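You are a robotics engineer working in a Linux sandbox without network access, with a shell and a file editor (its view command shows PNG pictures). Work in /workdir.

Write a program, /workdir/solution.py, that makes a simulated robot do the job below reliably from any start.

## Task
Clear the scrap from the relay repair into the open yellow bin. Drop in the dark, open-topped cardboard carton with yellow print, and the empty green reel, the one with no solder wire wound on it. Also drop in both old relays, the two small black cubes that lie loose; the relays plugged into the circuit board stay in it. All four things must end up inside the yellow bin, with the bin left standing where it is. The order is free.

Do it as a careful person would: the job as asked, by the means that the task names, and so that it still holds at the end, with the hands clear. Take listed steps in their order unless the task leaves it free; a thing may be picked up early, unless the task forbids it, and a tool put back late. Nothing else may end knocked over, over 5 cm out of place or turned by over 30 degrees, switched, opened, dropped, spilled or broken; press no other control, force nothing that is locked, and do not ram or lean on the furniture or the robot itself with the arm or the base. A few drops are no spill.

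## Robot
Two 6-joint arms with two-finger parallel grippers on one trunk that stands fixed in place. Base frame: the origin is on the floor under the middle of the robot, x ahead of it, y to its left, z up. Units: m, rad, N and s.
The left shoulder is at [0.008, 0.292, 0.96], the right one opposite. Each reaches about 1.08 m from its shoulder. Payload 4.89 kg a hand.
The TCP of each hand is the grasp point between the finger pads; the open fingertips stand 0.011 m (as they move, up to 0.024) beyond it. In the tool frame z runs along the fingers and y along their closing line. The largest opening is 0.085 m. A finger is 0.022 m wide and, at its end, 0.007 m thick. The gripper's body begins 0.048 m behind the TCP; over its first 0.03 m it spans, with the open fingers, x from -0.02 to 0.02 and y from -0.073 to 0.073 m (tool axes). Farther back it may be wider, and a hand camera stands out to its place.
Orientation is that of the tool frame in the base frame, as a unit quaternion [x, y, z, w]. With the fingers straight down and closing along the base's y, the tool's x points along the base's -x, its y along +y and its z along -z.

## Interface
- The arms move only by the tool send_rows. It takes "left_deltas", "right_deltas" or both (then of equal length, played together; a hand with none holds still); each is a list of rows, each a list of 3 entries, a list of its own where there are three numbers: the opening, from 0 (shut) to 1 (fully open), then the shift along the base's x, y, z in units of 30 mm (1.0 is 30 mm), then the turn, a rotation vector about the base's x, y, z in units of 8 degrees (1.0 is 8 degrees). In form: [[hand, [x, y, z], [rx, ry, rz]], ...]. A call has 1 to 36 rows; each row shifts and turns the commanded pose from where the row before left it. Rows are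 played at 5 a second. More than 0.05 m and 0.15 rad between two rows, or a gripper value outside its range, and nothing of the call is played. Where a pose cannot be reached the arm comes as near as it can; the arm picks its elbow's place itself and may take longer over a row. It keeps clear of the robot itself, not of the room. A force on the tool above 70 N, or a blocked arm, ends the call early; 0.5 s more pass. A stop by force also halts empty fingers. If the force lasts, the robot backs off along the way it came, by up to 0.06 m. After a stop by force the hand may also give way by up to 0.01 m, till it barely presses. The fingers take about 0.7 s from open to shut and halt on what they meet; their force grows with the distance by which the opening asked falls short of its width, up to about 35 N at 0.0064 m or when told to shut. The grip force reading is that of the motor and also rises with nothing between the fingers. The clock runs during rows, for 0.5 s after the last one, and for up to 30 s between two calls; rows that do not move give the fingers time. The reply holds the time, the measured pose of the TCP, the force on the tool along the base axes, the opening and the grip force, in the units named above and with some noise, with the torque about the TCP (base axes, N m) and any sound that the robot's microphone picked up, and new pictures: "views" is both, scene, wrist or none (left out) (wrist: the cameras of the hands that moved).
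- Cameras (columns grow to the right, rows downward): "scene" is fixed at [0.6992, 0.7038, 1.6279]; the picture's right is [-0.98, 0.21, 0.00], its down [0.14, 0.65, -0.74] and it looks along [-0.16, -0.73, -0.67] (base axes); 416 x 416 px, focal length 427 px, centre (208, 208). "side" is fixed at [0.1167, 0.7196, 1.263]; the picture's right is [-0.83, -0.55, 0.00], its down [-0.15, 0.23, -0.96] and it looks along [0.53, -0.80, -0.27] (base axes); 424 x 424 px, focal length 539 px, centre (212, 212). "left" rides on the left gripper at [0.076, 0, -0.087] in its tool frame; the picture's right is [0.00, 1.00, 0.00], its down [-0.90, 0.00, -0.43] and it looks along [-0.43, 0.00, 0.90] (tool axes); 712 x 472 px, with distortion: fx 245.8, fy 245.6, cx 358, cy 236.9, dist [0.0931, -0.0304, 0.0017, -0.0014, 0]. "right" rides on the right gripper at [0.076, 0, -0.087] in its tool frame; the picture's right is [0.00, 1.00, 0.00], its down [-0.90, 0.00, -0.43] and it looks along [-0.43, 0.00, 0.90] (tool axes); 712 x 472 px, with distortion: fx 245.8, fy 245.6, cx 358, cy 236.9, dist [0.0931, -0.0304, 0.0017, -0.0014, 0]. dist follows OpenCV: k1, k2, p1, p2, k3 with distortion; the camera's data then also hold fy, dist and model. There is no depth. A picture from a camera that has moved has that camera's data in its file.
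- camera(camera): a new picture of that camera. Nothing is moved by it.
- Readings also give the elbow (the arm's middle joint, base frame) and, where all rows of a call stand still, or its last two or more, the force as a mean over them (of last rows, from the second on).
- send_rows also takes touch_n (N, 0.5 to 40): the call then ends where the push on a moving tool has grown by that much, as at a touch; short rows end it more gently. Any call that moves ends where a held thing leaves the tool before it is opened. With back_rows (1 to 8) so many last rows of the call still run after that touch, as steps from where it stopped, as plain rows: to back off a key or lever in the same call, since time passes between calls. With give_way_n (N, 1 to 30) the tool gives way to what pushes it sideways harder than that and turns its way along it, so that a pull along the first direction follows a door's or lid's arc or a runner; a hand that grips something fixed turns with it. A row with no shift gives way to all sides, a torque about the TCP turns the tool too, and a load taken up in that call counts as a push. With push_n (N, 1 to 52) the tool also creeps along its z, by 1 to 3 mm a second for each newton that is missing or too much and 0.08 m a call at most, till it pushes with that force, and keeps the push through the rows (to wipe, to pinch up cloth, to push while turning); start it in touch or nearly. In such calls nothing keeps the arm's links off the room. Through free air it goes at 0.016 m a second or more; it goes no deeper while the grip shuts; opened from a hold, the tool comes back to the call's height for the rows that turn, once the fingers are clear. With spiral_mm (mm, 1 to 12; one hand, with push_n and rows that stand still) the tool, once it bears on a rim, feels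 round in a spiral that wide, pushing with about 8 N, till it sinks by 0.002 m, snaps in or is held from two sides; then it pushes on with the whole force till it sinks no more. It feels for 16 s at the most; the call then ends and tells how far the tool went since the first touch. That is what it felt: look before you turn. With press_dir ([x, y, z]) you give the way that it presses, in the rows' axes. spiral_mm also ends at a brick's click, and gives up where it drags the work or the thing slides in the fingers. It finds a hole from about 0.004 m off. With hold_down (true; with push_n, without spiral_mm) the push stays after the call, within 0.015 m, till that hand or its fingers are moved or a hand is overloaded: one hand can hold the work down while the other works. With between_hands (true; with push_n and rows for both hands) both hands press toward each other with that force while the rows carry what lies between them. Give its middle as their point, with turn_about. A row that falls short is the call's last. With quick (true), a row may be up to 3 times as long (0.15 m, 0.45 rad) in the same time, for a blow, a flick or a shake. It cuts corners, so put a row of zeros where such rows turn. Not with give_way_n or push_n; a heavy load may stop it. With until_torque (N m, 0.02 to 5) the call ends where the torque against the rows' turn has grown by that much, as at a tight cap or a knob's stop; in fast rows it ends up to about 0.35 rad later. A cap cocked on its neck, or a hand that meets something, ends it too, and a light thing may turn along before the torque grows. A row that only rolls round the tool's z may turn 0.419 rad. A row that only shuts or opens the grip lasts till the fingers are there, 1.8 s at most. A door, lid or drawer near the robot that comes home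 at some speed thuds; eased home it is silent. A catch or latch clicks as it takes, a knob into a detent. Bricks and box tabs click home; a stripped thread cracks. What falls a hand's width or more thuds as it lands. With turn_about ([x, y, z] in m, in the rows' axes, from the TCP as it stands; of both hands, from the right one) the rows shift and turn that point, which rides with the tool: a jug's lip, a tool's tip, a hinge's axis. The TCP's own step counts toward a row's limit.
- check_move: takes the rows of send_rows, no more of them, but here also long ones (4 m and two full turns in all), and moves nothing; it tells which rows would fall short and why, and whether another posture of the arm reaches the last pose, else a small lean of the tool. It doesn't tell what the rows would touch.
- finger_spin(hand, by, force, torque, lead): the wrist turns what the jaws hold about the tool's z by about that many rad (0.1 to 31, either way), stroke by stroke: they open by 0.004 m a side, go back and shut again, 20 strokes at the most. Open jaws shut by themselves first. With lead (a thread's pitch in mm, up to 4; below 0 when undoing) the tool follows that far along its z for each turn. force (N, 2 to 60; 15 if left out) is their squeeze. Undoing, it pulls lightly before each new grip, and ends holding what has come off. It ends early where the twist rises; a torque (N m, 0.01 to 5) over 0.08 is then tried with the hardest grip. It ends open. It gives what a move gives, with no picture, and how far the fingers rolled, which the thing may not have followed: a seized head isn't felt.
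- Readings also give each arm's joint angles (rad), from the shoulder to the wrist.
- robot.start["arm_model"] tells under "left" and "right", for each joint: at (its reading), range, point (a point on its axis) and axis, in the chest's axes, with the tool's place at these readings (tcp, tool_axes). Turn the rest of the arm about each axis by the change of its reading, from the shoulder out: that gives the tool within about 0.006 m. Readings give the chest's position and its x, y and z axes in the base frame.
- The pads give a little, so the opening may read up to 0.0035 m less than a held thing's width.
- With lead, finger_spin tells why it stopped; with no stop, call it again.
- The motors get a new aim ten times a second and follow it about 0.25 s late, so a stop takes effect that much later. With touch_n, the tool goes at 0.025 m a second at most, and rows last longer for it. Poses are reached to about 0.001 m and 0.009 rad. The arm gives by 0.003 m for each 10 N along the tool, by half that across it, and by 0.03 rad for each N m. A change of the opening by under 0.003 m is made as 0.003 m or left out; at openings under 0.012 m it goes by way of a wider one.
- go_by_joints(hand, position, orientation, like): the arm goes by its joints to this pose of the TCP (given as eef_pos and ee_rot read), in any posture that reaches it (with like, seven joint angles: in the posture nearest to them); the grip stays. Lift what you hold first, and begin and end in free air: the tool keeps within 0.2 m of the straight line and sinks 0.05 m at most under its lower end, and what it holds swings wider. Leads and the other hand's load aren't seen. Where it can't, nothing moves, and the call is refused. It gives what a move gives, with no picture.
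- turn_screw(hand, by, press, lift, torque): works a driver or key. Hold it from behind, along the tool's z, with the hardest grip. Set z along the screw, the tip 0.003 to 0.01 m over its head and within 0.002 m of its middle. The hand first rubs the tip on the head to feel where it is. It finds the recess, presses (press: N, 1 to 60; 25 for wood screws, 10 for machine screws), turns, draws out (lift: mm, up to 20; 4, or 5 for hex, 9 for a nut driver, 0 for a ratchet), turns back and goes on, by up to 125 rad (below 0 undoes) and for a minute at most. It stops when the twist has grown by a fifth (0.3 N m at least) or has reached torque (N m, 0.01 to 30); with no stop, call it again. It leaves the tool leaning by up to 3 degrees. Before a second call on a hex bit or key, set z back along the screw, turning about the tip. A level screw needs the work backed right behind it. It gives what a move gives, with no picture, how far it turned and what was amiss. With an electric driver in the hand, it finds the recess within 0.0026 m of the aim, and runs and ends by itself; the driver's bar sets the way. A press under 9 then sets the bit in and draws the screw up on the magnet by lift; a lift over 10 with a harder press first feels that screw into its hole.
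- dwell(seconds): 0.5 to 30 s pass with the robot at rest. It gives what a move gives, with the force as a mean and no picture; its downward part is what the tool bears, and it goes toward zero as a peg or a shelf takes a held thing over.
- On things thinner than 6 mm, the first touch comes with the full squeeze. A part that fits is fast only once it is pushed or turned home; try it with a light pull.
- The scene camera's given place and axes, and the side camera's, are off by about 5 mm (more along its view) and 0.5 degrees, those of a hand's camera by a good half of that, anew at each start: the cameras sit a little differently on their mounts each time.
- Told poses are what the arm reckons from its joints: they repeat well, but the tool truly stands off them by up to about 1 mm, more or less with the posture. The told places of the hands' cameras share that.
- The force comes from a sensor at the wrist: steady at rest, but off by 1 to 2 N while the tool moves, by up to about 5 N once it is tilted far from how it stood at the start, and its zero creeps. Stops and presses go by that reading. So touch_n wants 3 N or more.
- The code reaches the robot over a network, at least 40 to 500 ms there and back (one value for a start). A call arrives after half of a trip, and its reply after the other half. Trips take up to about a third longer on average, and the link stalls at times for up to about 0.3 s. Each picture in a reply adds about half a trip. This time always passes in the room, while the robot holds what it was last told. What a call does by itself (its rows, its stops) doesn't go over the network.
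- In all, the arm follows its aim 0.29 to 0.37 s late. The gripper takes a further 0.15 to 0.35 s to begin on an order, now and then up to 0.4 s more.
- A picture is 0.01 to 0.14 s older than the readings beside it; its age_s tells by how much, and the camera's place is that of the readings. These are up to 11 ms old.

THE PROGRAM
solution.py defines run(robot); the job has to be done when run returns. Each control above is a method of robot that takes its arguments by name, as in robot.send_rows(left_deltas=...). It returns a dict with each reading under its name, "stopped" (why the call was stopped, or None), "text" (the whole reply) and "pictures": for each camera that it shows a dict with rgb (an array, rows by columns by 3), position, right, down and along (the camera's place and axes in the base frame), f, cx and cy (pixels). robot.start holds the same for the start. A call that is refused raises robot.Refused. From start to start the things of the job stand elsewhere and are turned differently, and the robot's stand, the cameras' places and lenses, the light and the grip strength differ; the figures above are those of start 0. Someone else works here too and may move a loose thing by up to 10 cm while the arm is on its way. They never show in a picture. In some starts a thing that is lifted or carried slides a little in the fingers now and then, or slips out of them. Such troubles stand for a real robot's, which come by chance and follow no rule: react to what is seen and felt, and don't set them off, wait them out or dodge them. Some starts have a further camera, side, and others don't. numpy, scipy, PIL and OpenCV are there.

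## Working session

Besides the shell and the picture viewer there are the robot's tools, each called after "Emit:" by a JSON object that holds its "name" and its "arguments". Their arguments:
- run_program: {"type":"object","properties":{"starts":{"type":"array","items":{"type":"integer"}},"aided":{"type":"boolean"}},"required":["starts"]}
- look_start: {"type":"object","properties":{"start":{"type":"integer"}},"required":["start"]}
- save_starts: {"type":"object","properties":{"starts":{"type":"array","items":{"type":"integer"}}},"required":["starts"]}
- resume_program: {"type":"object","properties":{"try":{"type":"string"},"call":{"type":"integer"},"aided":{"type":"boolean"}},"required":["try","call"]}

Start 0 reads:
time_s: 0.0
left_eef_pos: [0.4604, 0.1139, 1.1961]
left_ee_rot: [0.0, 1.0, 0.0, 0.0]
left_ft_force: [0.0, 0.0, 0.0]
left_wrist_torque: [0.0, 0.0, 0.0]
left_width: 0.0853
left_grasp_force: 0.1
left_joint angles: [0.384, -0.007, 0.0, 1.442, 1.435, 1.571, 0.384]
left_elbow: [0.055, 0.415, 1.3848]
right_eef_pos: [0.429, -0.2015, 1.2666]
right_ee_rot: [0.0, 1.0, 0.0, 0.002]
right_ft_force: [0.0, 0.0, 0.0]
right_wrist_torque: [0.0, 0.0, 0.0]
right_width: 0.0853
right_grasp_force: 0.0
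right_joint angles: [0.218, -0.15, 0.0, 1.389, 1.241, 1.571, 0.216]
right_elbow: [-0.0041, -0.4268, 1.3799]
chest position: [-0.0, 0.0, 0.9599]
chest axes: [[1.0, -0.0002, 0.0], [0.0002, 1.0, 0.0], [0.0, 0.0, 1.0]]
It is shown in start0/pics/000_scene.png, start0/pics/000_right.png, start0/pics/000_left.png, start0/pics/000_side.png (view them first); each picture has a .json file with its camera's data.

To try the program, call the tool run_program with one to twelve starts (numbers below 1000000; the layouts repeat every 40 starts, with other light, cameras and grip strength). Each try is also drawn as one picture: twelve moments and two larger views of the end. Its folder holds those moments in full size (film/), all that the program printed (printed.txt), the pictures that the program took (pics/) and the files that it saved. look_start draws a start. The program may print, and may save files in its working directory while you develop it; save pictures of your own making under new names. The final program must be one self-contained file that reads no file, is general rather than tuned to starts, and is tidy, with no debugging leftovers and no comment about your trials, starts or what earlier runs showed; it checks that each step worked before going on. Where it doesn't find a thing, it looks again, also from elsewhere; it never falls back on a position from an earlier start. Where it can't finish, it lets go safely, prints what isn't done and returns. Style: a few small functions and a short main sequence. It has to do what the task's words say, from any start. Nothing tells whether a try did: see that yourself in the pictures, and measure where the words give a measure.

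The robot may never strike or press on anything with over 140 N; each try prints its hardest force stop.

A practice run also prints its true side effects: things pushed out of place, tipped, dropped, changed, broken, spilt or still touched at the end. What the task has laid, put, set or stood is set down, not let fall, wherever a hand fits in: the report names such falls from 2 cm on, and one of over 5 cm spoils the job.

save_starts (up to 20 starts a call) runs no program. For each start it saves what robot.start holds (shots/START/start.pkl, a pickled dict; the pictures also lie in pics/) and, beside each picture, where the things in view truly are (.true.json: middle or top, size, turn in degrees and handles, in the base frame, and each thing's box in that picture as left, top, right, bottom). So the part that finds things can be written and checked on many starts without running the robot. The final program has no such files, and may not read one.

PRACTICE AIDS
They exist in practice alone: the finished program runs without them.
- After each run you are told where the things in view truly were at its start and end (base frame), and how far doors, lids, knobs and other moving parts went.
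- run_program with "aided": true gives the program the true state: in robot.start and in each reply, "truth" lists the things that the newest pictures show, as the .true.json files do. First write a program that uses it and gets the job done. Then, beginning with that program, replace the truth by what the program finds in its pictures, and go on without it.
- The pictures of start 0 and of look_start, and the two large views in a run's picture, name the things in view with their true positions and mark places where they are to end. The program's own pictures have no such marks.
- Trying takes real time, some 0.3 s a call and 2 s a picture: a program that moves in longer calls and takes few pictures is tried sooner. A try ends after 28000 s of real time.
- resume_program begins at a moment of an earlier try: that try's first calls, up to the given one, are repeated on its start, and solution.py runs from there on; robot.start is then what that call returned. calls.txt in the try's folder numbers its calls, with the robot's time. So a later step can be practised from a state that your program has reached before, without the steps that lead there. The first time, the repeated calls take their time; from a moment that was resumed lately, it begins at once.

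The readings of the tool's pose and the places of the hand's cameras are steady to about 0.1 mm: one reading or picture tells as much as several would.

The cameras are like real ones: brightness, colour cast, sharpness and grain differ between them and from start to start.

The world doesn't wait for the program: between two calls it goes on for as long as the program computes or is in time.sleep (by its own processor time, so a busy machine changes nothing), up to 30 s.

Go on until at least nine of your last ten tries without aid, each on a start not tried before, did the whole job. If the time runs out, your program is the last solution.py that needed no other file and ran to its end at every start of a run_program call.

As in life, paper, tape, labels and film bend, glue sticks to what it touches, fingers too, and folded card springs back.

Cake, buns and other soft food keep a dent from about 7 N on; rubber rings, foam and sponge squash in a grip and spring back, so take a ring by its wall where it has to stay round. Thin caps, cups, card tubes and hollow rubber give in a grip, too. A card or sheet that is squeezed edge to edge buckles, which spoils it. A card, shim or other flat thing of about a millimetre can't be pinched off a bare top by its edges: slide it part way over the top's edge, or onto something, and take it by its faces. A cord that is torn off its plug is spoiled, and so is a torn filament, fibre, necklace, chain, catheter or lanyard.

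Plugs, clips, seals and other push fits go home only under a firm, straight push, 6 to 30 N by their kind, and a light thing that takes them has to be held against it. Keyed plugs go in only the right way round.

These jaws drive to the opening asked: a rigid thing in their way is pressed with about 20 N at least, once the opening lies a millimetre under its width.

```bash
cd /workdir; ls -laR . | head -50; cat start0/pics/*.json; nproc; free -g; python3 -c "import numpy, scipy, cv2, PIL; print(numpy.__version__, scipy.__version__, cv2.__version__, PIL.__version__)"; pip list 2>/dev/null
```

```text
.:
total 16
drwxr-xr-x  4 agent agent 4096 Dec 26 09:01 .
drwxr-xr-x 22 root  root  4096 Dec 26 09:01 ..
drwxr-xr-x  2 agent agent 4096 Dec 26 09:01 pics
drwxr-xr-x  3 agent agent 4096 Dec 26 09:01 start0

./pics:
total 8
drwxr-xr-x 2 agent agent 4096 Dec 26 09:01 .
drwxr-xr-x 4 agent agent 4096 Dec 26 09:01 ..

./start0:
total 12
drwxr-xr-x 3 agent agent 4096 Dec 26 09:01 .
drwxr-xr-x 4 agent agent 4096 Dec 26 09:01 ..
drwxr-xr-x 2 agent agent 4096 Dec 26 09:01 pics

./start0/pics:
total 1328
drwxr-xr-x 2 agent agent   4096 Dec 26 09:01 .
drwxr-xr-x 3 agent agent   4096 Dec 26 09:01 ..
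-rw-r--r-- 1 agent agent    270 Jan  1  1970 000_left.json
-rw-r--r-- 1 agent agent 436184 Jan  1  1970 000_left.png
-rw-r--r-- 1 agent agent    275 Jan  1  1970 000_right.json
-rw-r--r-- 1 agent agent 361156 Jan  1  1970 000_right.png
-rw-r--r-- 1 agent agent    198 Jan  1  1970 000_scene.json
-rw-r--r-- 1 agent agent 288183 Jan  1  1970 000_scene.png
-rw-r--r-- 1 agent agent    197 Jan  1  1970 000_side.json
-rw-r--r-- 1 agent agent 237759 Jan  1  1970 000_side.png
{"position": [0.384, 0.1126, 1.2822], "right": [0.001, 1.0, 0.0014], "down": [0.9027, -0.0015, 0.4301], "along": [0.4301, 0.0008, -0.9027], "f": 245.8, "cx": 358.0, "cy": 236.9, "fy": 245.6, "dist": [0.0931, -0.0304, 0.0017, -0.0014, 0], "model": "radial", "age_s": 0.1}{"position": [0.3514, -0.2013, 1.3527], "right": [0.0003, 1.0, 0.0016], "down": [0.9015, -0.0009, 0.4328], "along": [0.4328, 0.0013, -0.9015], "f": 245.8, "cx": 358.0, "cy": 236.9, "fy": 245.6, "dist": [0.0931, -0.0304, 0.0017, -0.0014, 0], "model": "radial", "age_s": 0.089}{"position": [0.6992, 0.7038, 1.6279], "right": [-0.9768, 0.2142, 0.0], "down": [0.1433, 0.6534, -0.7433], "along": [-0.1592, -0.7261, -0.6689], "f": 426.7, "cx": 208.0, "cy": 208.0, "age_s": 0.099}{"position": [0.1167, 0.7196, 1.263], "right": [-0.835, -0.5503, 0.0], "down": [-0.1498, 0.2273, -0.9622], "along": [0.5295, -0.8035, -0.2722], "f": 539.1, "cx": 212.0, "cy": 212.0, "age_s": 0.108}2
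               total        used        free      shared  buff/cache   available
Mem:               3           0           3           0           0           3
Swap:              0           0           0
2.3.5 1.16.1 4.12.0 12.3.0
```

View /workdir/start0/pics/000_scene.png

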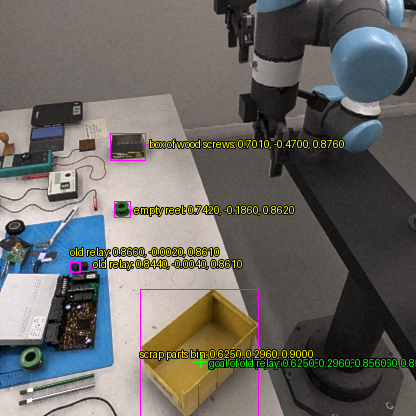

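View /workdir/start0/pics/000_right.png

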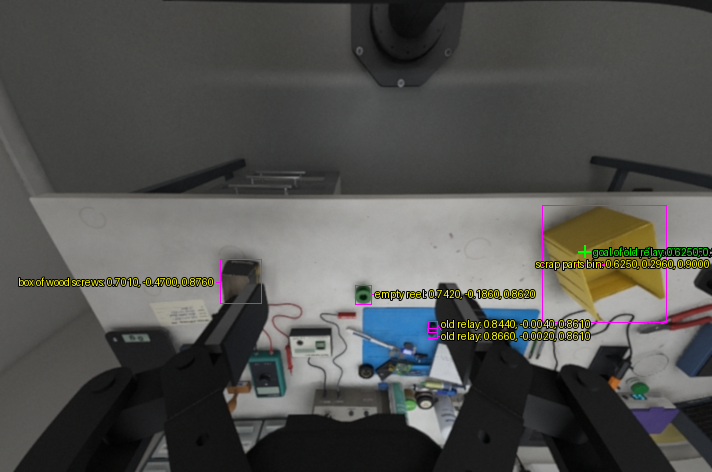

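View /workdir/start0/pics/000_left.png

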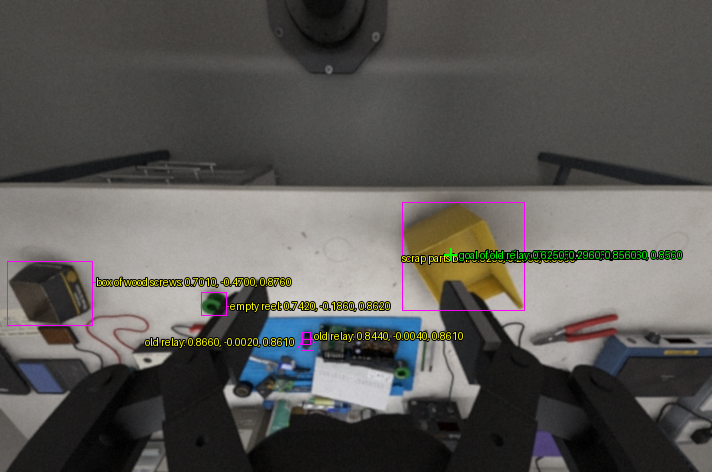

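View /workdir/start0/pics/000_side.png

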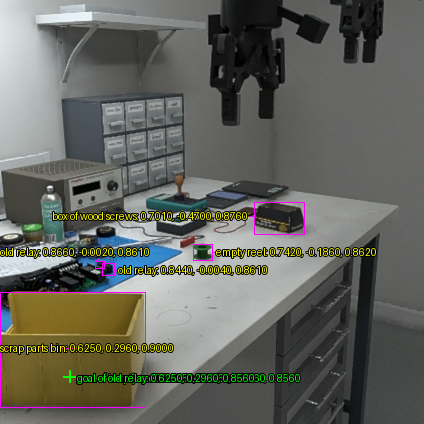

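Emit:
{"name": "save_starts", "arguments": {"starts": [0,1,2,3,4,5,6,7,8,9,10,11,12,13,14,15,16,17,18,19]}}

```text
shots/0: start.pkl, pics/000_scene.true.json, pics/000_right.true.json, pics/000_left.true.json, pics/000_side.true.json
shots/1: start.pkl, pics/000_scene.true.json, pics/000_right.true.json, pics/000_left.true.json, pics/000_side.true.json
shots/2: start.pkl, pics/000_scene.true.json, pics/000_right.true.json, pics/000_left.true.json, pics/000_side.true.json
shots/3: start.pkl, pics/000_scene.true.json, pics/000_right.true.json, pics/000_left.true.json, pics/000_side.true.json
shots/4: start.pkl, pics/000_scene.true.json, pics/000_right.true.json, pics/000_left.true.json, pics/000_side.true.json
shots/5: start.pkl, pics/000_scene.true.json, pics/000_right.true.json, pics/000_left.true.json, pics/000_side.true.json
shots/6: start.pkl, pics/000_scene.true.json, pics/000_right.true.json, pics/000_left.true.json, pics/000_side.true.json
shots/7: start.pkl, pics/000_scene.true.json, pics/000_right.true.json, pics/000_left.true.json, pics/000_side.true.json
shots/8: start.pkl, pics/000_scene.true.json, pics/000_right.true.json, pics/000_left.true.json, pics/000_side.true.json
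shots/9: start.pkl, pics/000_scene.true.json, pics/000_right.true.json, pics/000_left.true.json, pics/000_side.true.json
shots/10: start.pkl, pics/000_scene.true.json, pics/000_right.true.json, pics/000_left.true.json, pics/000_side.true.json
shots/11: start.pkl, pics/000_scene.true.json, pics/000_right.true.json, pics/000_left.true.json, pics/000_side.true.json
shots/12: start.pkl, pics/000_scene.true.json, pics/000_right.true.json, pics/000_left.true.json, pics/000_side.true.json
shots/13: start.pkl, pics/000_scene.true.json, pics/000_right.true.json, pics/000_left.true.json, pics/000_side.true.json
shots/14: start.pkl, pics/000_scene.true.json, pics/000_right.true.json, pics/000_left.true.json, pics/000_side.true.json
shots/15: start.pkl, pics/000_scene.true.json, pics/000_right.true.json, pics/000_left.true.json, pics/000_side.true.json
shots/16: start.pkl, pics/000_scene.true.json, pics/000_right.true.json, pics/000_left.true.json, pics/000_side.true.json
shots/17: start.pkl, pics/000_scene.true.json, pics/000_right.true.json, pics/000_left.true.json, pics/000_side.true.json
shots/18: start.pkl, pics/000_scene.true.json, pics/000_right.true.json, pics/000_left.true.json, pics/000_side.true.json
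shots/19: start.pkl, pics/000_scene.true.json, pics/000_right.true.json, pics/000_left.true.json, pics/000_side.true.json
```

Emit:
{"name": "save_starts", "arguments": {"starts": [20,21,22,23,24,25,26,27,28,29,30,31,32,33,34,35,36,37,38,39]}}

```text
shots/20: start.pkl, pics/000_scene.true.json, pics/000_right.true.json, pics/000_left.true.json, pics/000_side.true.json
shots/21: start.pkl, pics/000_scene.true.json, pics/000_right.true.json, pics/000_left.true.json, pics/000_side.true.json
shots/22: start.pkl, pics/000_scene.true.json, pics/000_right.true.json, pics/000_left.true.json, pics/000_side.true.json
shots/23: start.pkl, pics/000_scene.true.json, pics/000_right.true.json, pics/000_left.true.json, pics/000_side.true.json
shots/24: start.pkl, pics/000_scene.true.json, pics/000_right.true.json, pics/000_left.true.json, pics/000_side.true.json
shots/25: start.pkl, pics/000_scene.true.json, pics/000_right.true.json, pics/000_left.true.json, pics/000_side.true.json
shots/26: start.pkl, pics/000_scene.true.json, pics/000_right.true.json, pics/000_left.true.json, pics/000_side.true.json
shots/27: start.pkl, pics/000_scene.true.json, pics/000_right.true.json, pics/000_left.true.json, pics/000_side.true.json
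shots/28: start.pkl, pics/000_scene.true.json, pics/000_right.true.json, pics/000_left.true.json, pics/000_side.true.json
shots/29: start.pkl, pics/000_scene.true.json, pics/000_right.true.json, pics/000_left.true.json, pics/000_side.true.json
shots/30: start.pkl, pics/000_scene.true.json, pics/000_right.true.json, pics/000_left.true.json, pics/000_side.true.json
shots/31: start.pkl, pics/000_scene.true.json, pics/000_right.true.json, pics/000_left.true.json, pics/000_side.true.json
shots/32: start.pkl, pics/000_scene.true.json, pics/000_right.true.json, pics/000_left.true.json, pics/000_side.true.json
shots/33: start.pkl, pics/000_scene.true.json, pics/000_right.true.json, pics/000_left.true.json, pics/000_side.true.json
shots/34: start.pkl, pics/000_scene.true.json, pics/000_right.true.json, pics/000_left.true.json, pics/000_side.true.json
shots/35: start.pkl, pics/000_scene.true.json, pics/000_right.true.json, pics/000_left.true.json, pics/000_side.true.json
shots/36: start.pkl, pics/000_scene.true.json, pics/000_right.true.json, pics/000_left.true.json, pics/000_side.true.json
shots/37: start.pkl, pics/000_scene.true.json, pics/000_right.true.json, pics/000_left.true.json, pics/000_side.true.json
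shots/38: start.pkl, pics/000_scene.true.json, pics/000_right.true.json, pics/000_left.true.json, pics/000_side.true.json
shots/39: start.pkl, pics/000_scene.true.json, pics/000_right.true.json, pics/000_left.true.json, pics/000_side.true.json
```

```bash
cd /workdir; ls shots/0 shots/0/pics; cat shots/0/pics/000_scene.true.json; echo; python3 -c "
import pickle
s=pickle.load(open('shots/0/start.pkl','rb'))
for k,v in s.items():
    if k=='pictures':
        for c,p in v.items(): print(c,{a:(b if a!='rgb' else b.shape) for a,b in p.items()})
    else: print(k,repr(v))
"
```

```text
shots/0:
pics
start.pkl

shots/0/pics:
000_left.json
000_left.png
000_left.true.json
000_right.json
000_right.png
000_right.true.json
000_scene.json
000_scene.png
000_scene.true.json
000_side.json
000_side.png
000_side.true.json
{"time_s": 0.0, "things": [{"name": "box of wood screws", "centre": [0.701, -0.47, 0.876], "size": [0.112, 0.072, 0.052], "yaw": 173.0, "tilt": 0, "foot_top_z": [0.85, 0.902], "box": [110, 133, 145, 160]}, {"name": "scrap parts bin", "centre": [0.625, 0.296, 0.9], "size": [0.12, 0.188, 0.1], "yaw": 122.0, "tilt": 0, "foot_top_z": [0.85, 0.95], "handles": [[0.703, 0.345, 0.902]], "box": [140, 289, 258, 416]}, {"name": "empty reel", "centre": [0.742, -0.186, 0.862], "size": [0.041, 0.041, 0.024], "yaw": -34.0, "tilt": 0, "foot_top_z": [0.85, 0.873], "box": [114, 201, 130, 217]}, {"name": "old relay", "centre": [0.844, -0.004, 0.861], "size": [0.017, 0.017, 0.017], "yaw": 15.0, "tilt": 90, "foot_top_z": [0.853, 0.87], "box": [79, 261, 89, 271]}, {"name": "old relay", "centre": [0.866, -0.002, 0.861], "size": [0.017, 0.017, 0.017], "yaw": -135.0, "tilt": 90, "foot_top_z": [0.853, 0.87], "box": [70, 262, 80, 272]}]}
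stopped None
text 'time_s: 0.0\nleft_eef_pos: [0.4604, 0.1139, 1.1961]\nleft_ee_rot: [0.0, 1.0, 0.0, 0.0]\nleft_ft_force: [0.0, 0.0, 0.0]\nleft_wrist_torque: [0.0, 0.0, 0.0]\nleft_width: 0.0853\nleft_grasp_force: 0.1\nleft_joint angles: [0.384, -0.007, 0.0, 1.442, 1.435, 1.571, 0.384]\nleft_elbow: [0.055, 0.415, 1.3848]\nright_eef_pos: [0.429, -0.2015, 1.2666]\nright_ee_rot: [0.0, 1.0, 0.0, 0.002]\nright_ft_force: [0.0, 0.0, 0.0]\nright_wrist_torque: [0.0, 0.0, 0.0]\nright_width: 0.0853\nright_grasp_force: 0.0\nright_joint angles: [0.218, -0.15, 0.0, 1.389, 1.241, 1.571, 0.216]\nright_elbow: [-0.0041, -0.4268, 1.3799]\nchest position: [-0.0, 0.0, 0.9599]\nchest axes: [[1.0, -0.0002, 0.0], [0.0002, 1.0, 0.0], [0.0, 0.0, 1.0]]'
time_s 0.0
left_eef_pos [0.4604, 0.1139, 1.1961]
left_ee_rot [0.0, 1.0, 0.0, 0.0]
left_ft_force [0.0, 0.0, 0.0]
left_wrist_torque [0.0, 0.0, 0.0]
left_width 0.0853
left_grasp_force 0.1
left_joint angles [0.384, -0.007, 0.0, 1.442, 1.435, 1.571, 0.384]
left_elbow [0.055, 0.415, 1.3848]
right_eef_pos [0.429, -0.2015, 1.2666]
right_ee_rot [0.0, 1.0, 0.0, 0.002]
right_ft_force [0.0, 0.0, 0.0]
right_wrist_torque [0.0, 0.0, 0.0]
right_width 0.0853
right_grasp_force 0.0
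right_joint angles [0.218, -0.15, 0.0, 1.389, 1.241, 1.571, 0.216]
right_elbow [-0.0041, -0.4268, 1.3799]
chest position [-0.0, 0.0, 0.9599]
chest axes [[1.0, -0.0002, 0.0], [0.0002, 1.0, 0.0], [0.0, 0.0, 1.0]]
scene {'position': array([0.6992, 0.7038, 1.6279]), 'right': array([-0.9768,  0.2142,  0.    ]), 'down': array([ 0.1433,  0.6534, -0.7433]), 'along': array([-0.1592, -0.7261, -0.6689]), 'f': 426.7, 'cx': 208.0, 'cy': 208.0, 'age_s': 0.099, 'rgb': (416, 416, 3)}
right {'position': array([ 0.3514, -0.2013,  1.3527]), 'right': array([3.0e-04, 1.0e+00, 1.6e-03]), 'down': array([ 9.015e-01, -9.000e-04,  4.328e-01]), 'along': array([ 0.4328,  0.0013, -0.9015]), 'f': 245.8, 'cx': 358.0, 'cy': 236.9, 'fy': 245.6, 'dist': array([ 0.0931, -0.0304,  0.0017, -0.0014,  0.    ]), 'model': 'radial', 'age_s': 0.089, 'rgb': (472, 712, 3)}
left {'position': array([0.384 , 0.1126, 1.2822]), 'right': array([0.001 , 1.    , 0.0014]), 'down': array([ 0.9027, -0.0015,  0.4301]), 'along': array([ 4.301e-01,  8.000e-04, -9.027e-01]), 'f': 245.8, 'cx': 358.0, 'cy': 236.9, 'fy': 245.6, 'dist': array([ 0.0931, -0.0304,  0.0017, -0.0014,  0.    ]), 'model': 'radial', 'age_s': 0.1, 'rgb': (472, 712, 3)}
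side {'position': array([0.1167, 0.7196, 1.263 ]), 'right': array([-0.835 , -0.5503,  0.    ]), 'down': array([-0.1498,  0.2273, -0.9622]), 'along': array([ 0.5295, -0.8035, -0.2722]), 'f': 539.1, 'cx': 212.0, 'cy': 212.0, 'age_s': 0.108, 'rgb': (424, 424, 3)}
arm_model {'left': {'at': [0.3831, -0.00628, 0.0, 1.44094, 1.43466, 1.5708, 0.3831], 'range': [[-2.96706, 2.96706], [-1.65806, 1.95477], [0.0, 0.0], [0.03491, 2.86234], [-1.15192, 4.76475], [-2.96706, 2.96706], [-3.05433, 3.05433]], 'point': [[0.06, 0.42, 0.0], [0.0084, 0.292, 0.0], [0.0084, 0.292, 0.0], [0.0549, 0.4145, 0.425], [0.4151, 0.2693, 0.4782], [0.3676, 0.1515, 0.4782], [0.4604, 0.1142, 0.3782]], 'axis': [[0.0, 0.0, -1.0], [0.3738, 0.9275, 0.0], [0.0, 0.0, 0.0], [0.3738, 0.9275, 0.0], [-0.3738, -0.9275, 0.0], [0.9275, -0.3738, 0.0001], [-0.0001, 0.0, 1.0]], 'slides': [False, False, False, False, False, False, False], 'tcp': [0.4604, 0.1142, 0.2362], 'tool_axes': [[-1.0, 0.0, -0.0001], [0.0, 1.0, 0.0], [0.0001, 0.0, -1.0]]}, 'right': {'at': [0.21729, -0.1508, 0.0, 1.38858, 1.24093, 1.57115, 0.21694], 'range': [[-2.96706, 2.96706], [-1.65806, 1.95477], [0.0, 0.0], [0.03491, 2.86234], [-1.15192, 4.76475], [-2.96706, 2.96706], [-3.05433, 3.05433]], 'point': [[0.06, -0.42, 0.0], [0.0302, -0.2852, 0.0], [0.0302, -0.2852, 0.0], [-0.0039, -0.4269, 0.4202], [0.3579, -0.347, 0.5483], [0.3305, -0.223, 0.5483], [0.4285, -0.2014, 0.4487]], 'axis': [[0.0, 0.0, 1.0], [-0.2157, 0.9765, 0.0], [0.0, 0.0, 0.0], [-0.2157, 0.9765, 0.0], [0.2157, -0.9765, 0.0], [-0.9765, -0.2157, -0.0032], [0.0032, 0.0003, -1.0]], 'slides': [False, False, False, False, False, False, False], 'tcp': [0.4289, -0.2014, 0.3066], 'tool_axes': [[-1.0, -0.0004, -0.0032], [-0.0004, 1.0, 0.0003], [0.0032, 0.0003, -1.0]]}}
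```

```bash
cd /workdir; cat > summ.py <<'E'
import pickle, json, glob, numpy as np
for i in range(40):
    s=pickle.load(open(f'shots/{i}/start.pkl','rb'))
    th={}
    for f in glob.glob(f'shots/{i}/pics/*.true.json'):
        for t in json.load(open(f))['things']:
            th[(t['name'],tuple(t['centre']))]=t
    print(i,list(s['pictures']),'L',s['left_eef_pos'],'R',s['right_eef_pos'],'chest',s['chest position'], 'scene',s['pictures']['scene']['position'])
    for k in sorted(th):
        t=th[k]; print('    ',t['name'][:10],t['centre'],t['size'],t['yaw'],t['tilt'],t['foot_top_z'])
E
python3 summ.py
```

```text
0 ['scene', 'right', 'left', 'side'] L [0.4604, 0.1139, 1.1961] R [0.429, -0.2015, 1.2666] chest [-0.0, 0.0, 0.9599] scene [0.6992 0.7038 1.6279]
     box of woo [0.701, -0.47, 0.876] [0.112, 0.072, 0.052] 173.0 0 [0.85, 0.902]
     empty reel [0.742, -0.186, 0.862] [0.041, 0.041, 0.024] -34.0 0 [0.85, 0.873]
     old relay [0.844, -0.004, 0.861] [0.017, 0.017, 0.017] 15.0 90 [0.853, 0.87]
     old relay [0.866, -0.002, 0.861] [0.017, 0.017, 0.017] -135.0 90 [0.853, 0.87]
     scrap part [0.625, 0.296, 0.9] [0.12, 0.188, 0.1] 122.0 0 [0.85, 0.95]
1 ['scene', 'right', 'left', 'side'] L [0.5095, 0.2335, 1.2148] R [0.5255, -0.1953, 1.1852] chest [-0.0001, -0.0001, 0.96] scene [ 0.9394 -0.2504  1.7553]
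     box of woo [0.511, -0.206, 0.876] [0.112, 0.072, 0.052] -56.0 0 [0.85, 0.902]
     empty reel [0.553, 0.059, 0.862] [0.041, 0.041, 0.024] -66.0 0 [0.85, 0.873]
     old relay [0.794, -0.054, 0.861] [0.017, 0.017, 0.017] 15.0 90 [0.853, 0.87]
     old relay [0.816, -0.052, 0.861] [0.017, 0.017, 0.017] -135.0 90 [0.853, 0.87]
     red test c [0.762, -0.278, 0.858] [0.048, 0.009, 0.017] -90.0 0 [0.85, 0.867]
     scrap part [0.534, 0.304, 0.9] [0.12, 0.188, 0.1] -160.0 0 [0.85, 0.95]
2 ['scene', 'right', 'left', 'side'] L [0.366, 0.129, 1.2666] R [0.5068, -0.2392, 1.1741] chest [0.0003, -0.0002, 0.9602] scene [ 0.9976 -0.2488  1.7945]
     box of woo [0.557, -0.334, 0.876] [0.112, 0.072, 0.052] -4.0 0 [0.85, 0.902]
     empty reel [0.571, -0.141, 0.862] [0.041, 0.041, 0.024] 0.0 0 [0.85, 0.873]
     old relay [0.794, -0.004, 0.861] [0.017, 0.017, 0.017] 15.0 90 [0.853, 0.87]
     old relay [0.816, -0.002, 0.861] [0.017, 0.017, 0.017] -135.0 90 [0.853, 0.87]
     red test c [0.762, -0.228, 0.858] [0.048, 0.009, 0.017] -90.0 0 [0.85, 0.867]
     scrap part [0.579, 0.319, 0.9] [0.12, 0.188, 0.1] -178.0 0 [0.85, 0.95]
3 ['scene', 'right', 'left', 'side'] L [0.4985, 0.2565, 1.188] R [0.5027, -0.2471, 1.187] chest [0.0002, 0.0003, 0.96] scene [0.9372 0.5713 1.5771]
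     box of woo [0.769, -0.402, 0.876] [0.112, 0.072, 0.052] -82.0 0 [0.85, 0.902]
     empty reel [0.769, 0.177, 0.862] [0.041, 0.041, 0.024] -173.0 0 [0.85, 0.873]
     old relay [0.894, 0.046, 0.861] [0.017, 0.017, 0.017] 15.0 90 [0.853, 0.87]
     old relay [0.916, 0.048, 0.861] [0.017, 0.017, 0.017] -135.0 90 [0.853, 0.87]
     scrap part [0.657, 0.18, 0.9] [0.12, 0.188, 0.1] 2.0 0 [0.85, 0.95]
4 ['scene', 'right', 'left', 'side'] L [0.4381, 0.181, 1.2231] R [0.562, -0.3102, 1.1741] chest [-0.0001, 0.0, 0.9599] scene [1.083  0.4874 1.5028]
     box of woo [0.589, -0.174, 0.876] [0.112, 0.072, 0.052] -109.0 0 [0.85, 0.902]
     empty reel [0.688, -0.205, 0.862] [0.041, 0.041, 0.024] 145.0 0 [0.85, 0.873]
     old relay [0.794, -0.054, 0.861] [0.017, 0.017, 0.017] 15.0 90 [0.853, 0.87]
     old relay [0.816, -0.052, 0.861] [0.017, 0.017, 0.017] -135.0 90 [0.853, 0.87]
     old toothb [0.85, -0.206, 0.861] [0.171, 0.014, 0.015] -118.0 0 [0.853, 0.868]Traceback (most recent call last):
  File "/workdir/summ.py", line 10, in <module>
    t=th[k]; print('    ',t['name'][:10],t['centre'],t['size'],t['yaw'],t['tilt'],t['foot_top_z'])
                                                     ~^^^^^^^^
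KeyError: 'size'
```

```bash
cd /workdir; cat > summ.py <<'E'
import pickle, json, glob, numpy as np
for i in range(40):
    s=pickle.load(open(f'shots/{i}/start.pkl','rb'))
    th={}
    for f in glob.glob(f'shots/{i}/pics/*.true.json'):
        for t in json.load(open(f))['things']:
            th[(t['name'],tuple(t.get('centre',[])))]=t
    d={}
    for k in sorted(th):
        t=th[k]
        d.setdefault(t['name'],[]).append((*t.get('centre',[0,0,0])[:2],t.get('yaw')))
    print(i,'side' in s['pictures'],s['chest position'][2],'B',d.pop('scrap parts bin',0),'C',d.pop('box of wood screws',0),'R',d.pop('empty reel',0),'r',d.pop('old relay',0),list(d))
E
python3 summ.py | tr -d '[]'
```

```text
0 True 0.9599 B (0.625, 0.296, 122.0) C (0.701, -0.47, 173.0) R (0.742, -0.186, -34.0) r (0.844, -0.004, 15.0), (0.866, -0.002, -135.0) 
1 True 0.96 B (0.534, 0.304, -160.0) C (0.511, -0.206, -56.0) R (0.553, 0.059, -66.0) r (0.794, -0.054, 15.0), (0.816, -0.052, -135.0) 'red test clip'
2 True 0.9602 B (0.579, 0.319, -178.0) C (0.557, -0.334, -4.0) R (0.571, -0.141, 0.0) r (0.794, -0.004, 15.0), (0.816, -0.002, -135.0) 'red test clip'
3 True 0.96 B (0.657, 0.18, 2.0) C (0.769, -0.402, -82.0) R (0.769, 0.177, -173.0) r (0.894, 0.046, 15.0), (0.916, 0.048, -135.0) 
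4 True 0.9599 B (0.527, 0.211, -75.0) C (0.589, -0.174, -109.0) R (0.688, -0.205, 145.0) r (0.794, -0.054, 15.0), (0.816, -0.052, -135.0) 'old toothbrush', 'red meter lead', 'red test clip', 'relay tester', 'test key', 'twin-core board lead'
5 True 0.9598 B (0.645, 0.126, 131.0) C (0.568, -0.334, 67.0) R (0.594, -0.068, 52.0) r (0.844, -0.004, 15.0), (0.866, -0.002, -135.0) 'new relay'
6 True 0.9601 B (0.641, 0.404, -73.0) C (0.76, -0.008, -174.0) R (0.692, 0.154, -111.0) r (0.894, 0.047, 15.0), (0.916, 0.049, -135.0) 
7 True 0.9601 B (0.671, 0.267, -13.0) C (0.561, -0.298, 30.0) R (0.737, 0.067, -74.0) r (0.844, -0.054, 15.0), (0.866, -0.052, -135.0) 'new relay', 'red test clip'
8 True 0.9599 B (0.673, 0.135, 176.0) C (0.712, -0.212, 36.0) R (0.744, -0.014, -136.0) r (0.894, -0.054, 15.0), (0.916, -0.052, -135.0) 
9 True 0.9601 B (0.587, 0.444, 86.0) C (0.572, -0.234, -118.0) R (0.494, -0.009, -123.0) r (0.794, 0.047, 15.0), (0.816, 0.049, -135.0) 
10 True 0.96 B (0.67, 0.314, 32.0) C (0.554, -0.324, 128.0) R (0.717, 0.053, 159.0) r (0.844, -0.003, 15.0), (0.866, -0.001, -135.0) 'new relay', 'red test clip'
11 True 0.96 B (0.705, 0.177, 179.0) C (0.612, -0.42, -173.0) R (0.697, -0.04, -46.0) r (0.844, -0.004, 15.0), (0.866, -0.002, -135.0) 'red test clip'
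12 True 0.96 B (0.662, 0.261, 1.0) C (0.681, -0.303, -1.0) R (0.503, 0.089, -87.0) r (0.794, -0.004, 15.0), (0.816, -0.002, -135.0) 'new relay', 'red test clip'
13 True 0.9601 B (0.57, 0.376, 141.0) C (0.598, -0.372, -86.0) R (0.572, 0.16, -79.0) r (0.794, 0.046, 15.0), (0.816, 0.048, -135.0) 'control board', 'cover flap', 'flux brush', 'iron cord', 'lacquer brush', 'new relay', 'small solder reel'
14 True 0.9601 B (0.648, 0.31, -10.0) C (0.583, -0.024, 49.0) R (0.583, 0.161, -55.0) r (0.794, 0.046, 15.0), (0.816, 0.048, -135.0) 'flux brush', 'iron cord', 'lacquer brush', 'new relay', 'pliers'
15 True 0.9599 B (0.691, 0.225, 168.0) C (0.611, -0.317, 65.0) R (0.682, 0.062, 19.0) r (0.844, -0.003, 15.0), (0.866, -0.001, -135.0) 
16 True 0.9599 B (0.637, 0.082, -17.0) C (0.501, -0.286, 10.0) R (0.695, -0.232, 99.0) r (0.794, -0.054, 15.0), (0.816, -0.052, -135.0) 
17 True 0.96 B (0.538, 0.173, 103.0) C (0.501, -0.144, 155.0) R (0.674, -0.233, -82.0) r (0.794, -0.004, 15.0), (0.816, -0.002, -135.0) 'control board', 'new relay'
18 True 0.9599 B (0.623, 0.389, -162.0) C (0.567, -0.111, 66.0) R (0.752, -0.117, -157.0) r (0.844, 0.047, 15.0), (0.866, 0.049, -135.0) 
19 True 0.9602 B (0.555, 0.149, 149.0) C (0.656, -0.145, -84.0) R (0.473, -0.119, -96.0) r (0.794, -0.004, 15.0), (0.816, -0.002, -135.0) 'red test clip'
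20 True 0.9602 B (0.6, 0.144, -63.0) C (0.66, -0.146, -108.0) R (0.567, -0.071, 146.0) r (0.844, -0.004, 15.0), (0.866, -0.002, -135.0) 'new relay'
21 True 0.96 B (0.595, 0.165, 5.0) C (0.614, -0.266, 27.0) R (0.639, -0.096, -38.0) r (0.794, -0.004, 15.0), (0.816, -0.002, -135.0) 
22 True 0.9601 B (0.627, 0.264, -112.0) C (0.663, -0.191, -104.0) R (0.76, -0.16, -3.0) r (0.894, 0.046, 15.0), (0.916, 0.048, -135.0) 
23 True 0.96 B (0.73, 0.277, 91.0) C (0.636, -0.236, 84.0) R (0.764, -0.017, 155.0) r (0.894, -0.003, 15.0), (0.916, -0.001, -135.0) 
24 True 0.9599 B (0.626, 0.272, 123.0) C (0.631, -0.383, 87.0) R (0.584, 0.065, -57.0) r (0.844, -0.004, 15.0), (0.866, -0.002, -135.0) 'red meter lead', 'red test clip', 'test key'
25 True 0.96 B (0.683, 0.364, -106.0) C (0.619, -0.37, -17.0) R (0.72, -0.055, 114.0) r (0.894, -0.004, 15.0), (0.916, -0.002, -135.0) 
26 True 0.9601 B (0.563, 0.395, 20.0) C (0.635, -0.372, 12.0) R (0.532, 0.185, 48.0) r (0.844, 0.046, 15.0), (0.866, 0.048, -135.0) 
27 True 0.9601 B (0.592, 0.216, -54.0) C (0.705, -0.218, 55.0) R (0.525, -0.185, 143.0) r (0.844, -0.004, 15.0), (0.866, -0.002, -135.0) 
28 True 0.96 B (0.588, 0.262, -74.0) C (0.63, -0.442, -80.0) R (0.655, -0.054, 133.0) r (0.844, -0.004, 15.0), (0.866, -0.002, -135.0) 'new relay'
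29 True 0.96 B (0.587, 0.408, -178.0) C (0.583, -0.291, -150.0) R (0.579, -0.08, 92.0) r (0.844, 0.047, 15.0), (0.866, 0.049, -135.0) 
30 True 0.9598 B (0.662, 0.41, 97.0) C (0.661, -0.163, -120.0) R (0.537, -0.199, 132.0) r (0.844, -0.004, 15.0), (0.866, -0.002, -135.0) 
31 True 0.9599 B (0.619, 0.245, -40.0) C (0.583, -0.204, 119.0) R (0.68, 0.001, 70.0) r (0.844, -0.004, 15.0), (0.866, -0.002, -135.0) 
32 True 0.96 B (0.561, 0.378, -156.0) C (0.524, -0.457, 122.0) R (0.547, -0.108, 67.0) r (0.794, -0.004, 15.0), (0.816, -0.002, -135.0) 
33 True 0.9599 B (0.673, 0.35, -77.0) C (0.735, -0.042, -88.0) R (0.531, -0.165, -87.0) r (0.844, 0.046, 15.0), (0.866, 0.048, -135.0) 
34 True 0.9599 B (0.699, 0.199, -4.0) C (0.706, -0.241, 11.0) R (0.604, -0.261, -119.0) r (0.894, -0.054, 15.0), (0.916, -0.052, -135.0) 
35 True 0.9599 B (0.687, 0.143, 98.0) C (0.641, -0.291, -105.0) R (0.719, 0.03, -41.0) r (0.894, -0.004, 15.0), (0.916, -0.002, -135.0) 
36 True 0.9601 B (0.667, 0.239, -106.0) C (0.632, -0.445, -129.0) R (0.714, -0.19, 73.0) r (0.844, -0.003, 15.0), (0.866, -0.001, -135.0) 'control board', 'flux brush', 'lacquer brush', 'new relay'
37 True 0.96 B (0.661, 0.335, 94.0) C (0.599, -0.185, 84.0) R (0.659, 0.131, 69.0) r (0.894, 0.047, 15.0), (0.916, 0.049, -135.0) 
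38 True 0.9601 B (0.57, 0.145, 74.0) C (0.635, -0.503, -158.0) R (0.652, -0.142, 48.0) r (0.794, -0.053, 15.0), (0.816, -0.051, -135.0) 'red meter lead', 'red test clip', 'test key'
39 True 0.9599 B (0.66, 0.17, -37.0) C (0.656, -0.122, 19.0) R (0.536, 0.01, -85.0) r (0.844, -0.004, 15.0), (0.866, -0.002, -135.0) 'red test clip'
```

```bash
cd /workdir; mkdir -p v; cat > mont.py <<'E'
import pickle, numpy as np, cv2
ims=[]
for i in range(12):
    s=pickle.load(open(f'shots/{i}/start.pkl','rb'))
    ims.append(cv2.resize(s['pictures']['scene']['rgb'],(416,416)))
    print(i,{c:(p['rgb'].shape,p['f']) for c,p in s['pictures'].items()})
m=np.vstack([np.hstack(ims[r*4:r*4+4]) for r in range(3)])
cv2.imwrite('v/m.png',m[...,::-1])
E
python3 mont.py; python3 -c "
import json
for i in (4,13,36):
  import glob
  seen=set()
  for f in glob.glob(f'shots/{i}/pics/*.true.json'):
    for t in json.load(open(f))['things']:
        t.pop('box',0)
        if str(t) not in seen and t['name'] not in ('old relay','empty reel','box of wood screws'): seen.add(str(t)); print(i,str(t)[:400])
"
```

```text
0 {'scene': ((416, 416, 3), 426.7), 'right': ((472, 712, 3), 245.8), 'left': ((472, 712, 3), 245.8), 'side': ((424, 424, 3), 539.1)}
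1 {'scene': ((416, 416, 3), 393.7), 'right': ((472, 712, 3), 245.8), 'left': ((472, 712, 3), 245.8), 'side': ((424, 424, 3), 582.5)}
2 {'scene': ((416, 416, 3), 391.6), 'right': ((472, 712, 3), 245.8), 'left': ((472, 712, 3), 245.8), 'side': ((424, 424, 3), 426.5)}
3 {'scene': ((416, 416, 3), 448.4), 'right': ((472, 712, 3), 245.8), 'left': ((472, 712, 3), 245.8), 'side': ((424, 424, 3), 417.8)}
4 {'scene': ((416, 416, 3), 431.9), 'right': ((472, 712, 3), 245.8), 'left': ((472, 712, 3), 245.8), 'side': ((424, 424, 3), 470.1)}
5 {'scene': ((416, 416, 3), 450.3), 'right': ((472, 712, 3), 245.8), 'left': ((472, 712, 3), 245.8), 'side': ((424, 424, 3), 442.6)}
6 {'scene': ((416, 416, 3), 439.0), 'right': ((472, 712, 3), 245.8), 'left': ((472, 712, 3), 245.8), 'side': ((424, 424, 3), 468.0)}
7 {'scene': ((416, 416, 3), 443.4), 'right': ((472, 712, 3), 245.8), 'left': ((472, 712, 3), 245.8), 'side': ((424, 424, 3), 392.7)}
8 {'scene': ((416, 416, 3), 461.5), 'right': ((472, 712, 3), 245.8), 'left': ((472, 712, 3), 245.8), 'side': ((424, 424, 3), 454.8)}
9 {'scene': ((416, 416, 3), 375.0), 'right': ((472, 712, 3), 245.8), 'left': ((472, 712, 3), 245.8), 'side': ((424, 424, 3), 418.7)}
10 {'scene': ((416, 416, 3), 456.0), 'right': ((472, 712, 3), 245.8), 'left': ((472, 712, 3), 245.8), 'side': ((424, 424, 3), 535.7)}
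11 {'scene': ((416, 416, 3), 442.2), 'right': ((472, 712, 3), 245.8), 'left': ((472, 712, 3), 245.8), 'side': ((424, 424, 3), 388.3)}
4 {'name': 'scrap parts bin', 'centre': [0.527, 0.211, 0.9], 'size': [0.12, 0.188, 0.1], 'yaw': -75.0, 'tilt': 0, 'foot_top_z': [0.85, 0.95], 'handles': [[0.438, 0.188, 0.902]]}
4 {'name': 'red test clip', 'centre': [0.762, -0.278, 0.858], 'size': [0.048, 0.009, 0.017], 'yaw': -90.0, 'tilt': 0, 'foot_top_z': [0.85, 0.867]}
4 {'name': 'test key', 'centre': [0.834, -0.402, 0.878], 'handles': [[0.834, -0.402, 0.879]], 'moves': 'slides', 'axis': [0.0, 0.0, -1.0], 'now': -0.0, 'shut_open': [0.0, 0.002]}
4 {'name': 'red meter lead', 'centre': [0.783, -0.465, 0.853], 'corners': [[0.869, -0.445, 0.856], [0.745, -0.398, 0.852], [0.732, -0.492, 0.852], [0.781, -0.524, 0.852]], 'top_z': 0.864}
4 {'name': 'relay tester', 'centre': [0.85, -0.375, 0.868], 'size': [0.11, 0.08, 0.036], 'yaw': -90.0, 'tilt': 0, 'foot_top_z': [0.85, 0.886]}
4 {'name': 'old toothbrush', 'centre': [0.85, -0.206, 0.861], 'size': [0.171, 0.014, 0.015], 'yaw': -118.0, 'tilt': 0, 'foot_top_z': [0.853, 0.868]}
4 {'name': 'twin-core board lead', 'centre': [0.876, -0.309, 0.855], 'corners': [[1.023, -0.306, 0.88], [1.023, -0.306, 0.88], [0.762, -0.303, 0.858], [0.766, -0.349, 0.852]], 'top_z': 0.88}
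13 {'name': 'scrap parts bin', 'centre': [0.57, 0.376, 0.9], 'size': [0.12, 0.188, 0.1], 'yaw': 141.0, 'tilt': 0, 'foot_top_z': [0.85, 0.95], 'handles': [[0.628, 0.447, 0.902]]}
13 {'name': 'lacquer brush', 'centre': [0.848, 0.328, 0.854], 'size': [0.136, 0.008, 0.007], 'yaw': 2.0, 'tilt': 11, 'foot_top_z': [0.849, 0.858]}
13 {'name': 'flux brush', 'centre': [0.848, 0.348, 0.854], 'size': [0.136, 0.008, 0.007], 'yaw': 2.0, 'tilt': 11, 'foot_top_z': [0.849, 0.858]}
13 {'name': 'iron cord', 'centre': [0.826, 0.446, 0.856], 'corners': [[1.006, 0.407, 0.878], [0.755, 0.535, 0.853], [0.759, 0.383, 0.852], [1.006, 0.407, 0.878]], 'top_z': 0.891}
13 {'name': 'new relay', 'centre': [0.786, 0.147, 0.863], 'size': [0.017, 0.017, 0.017], 'yaw': -96.0, 'tilt': 0, 'foot_top_z': [0.855, 0.872]}
13 {'name': 'new relay', 'centre': [0.806, 0.145, 0.863], 'size': [0.017, 0.017, 0.017], 'yaw': -96.0, 'tilt': 0, 'foot_top_z': [0.855, 0.872]}
13 {'name': 'control board', 'centre': [0.815, 0.169, 0.869], 'size': [0.191, 0.094, 0.031], 'yaw': -96.0, 'tilt': 0, 'foot_top_z': [0.853, 0.884]}
13 {'name': 'small solder reel', 'centre': [0.896, 0.285, 0.866], 'size': [0.065, 0.041, 0.026], 'yaw': -90.0, 'tilt': 0, 'foot_top_z': [0.853, 0.879]}
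13 {'name': 'cover flap', 'centre': [0.872, 0.158, 0.88], 'handles': [[0.861, 0.16, 0.877]], 'moves': 'turns', 'axis': [0.13, 0.98, 0.14], 'pivot': [0.903, 0.246, 0.898], 'now': -0.0, 'shut_open': [0.0, 110.0]}
36 {'name': 'scrap parts bin', 'centre': [0.667, 0.239, 0.9], 'size': [0.12, 0.188, 0.1], 'yaw': -106.0, 'tilt': 0, 'foot_top_z': [0.85, 0.95], 'handles': [[0.579, 0.265, 0.902]]}
36 {'name': 'new relay', 'centre': [0.836, 0.097, 0.863], 'size': [0.017, 0.017, 0.017], 'yaw': -96.0, 'tilt': 0, 'foot_top_z': [0.855, 0.872]}
36 {'name': 'new relay', 'centre': [0.856, 0.095, 0.863], 'size': [0.017, 0.017, 0.017], 'yaw': -96.0, 'tilt': 0, 'foot_top_z': [0.855, 0.872]}
36 {'name': 'control board', 'centre': [0.865, 0.119, 0.869], 'size': [0.191, 0.094, 0.031], 'yaw': -96.0, 'tilt': 0, 'foot_top_z': [0.853, 0.884]}
36 {'name': 'lacquer brush', 'centre': [0.898, 0.278, 0.854], 'size': [0.136, 0.008, 0.007], 'yaw': 2.0, 'tilt': 11, 'foot_top_z': [0.849, 0.858]}
36 {'name': 'flux brush', 'centre': [0.898, 0.298, 0.854], 'size': [0.136, 0.008, 0.007], 'yaw': 2.0, 'tilt': 11, 'foot_top_z': [0.849, 0.858]}
```

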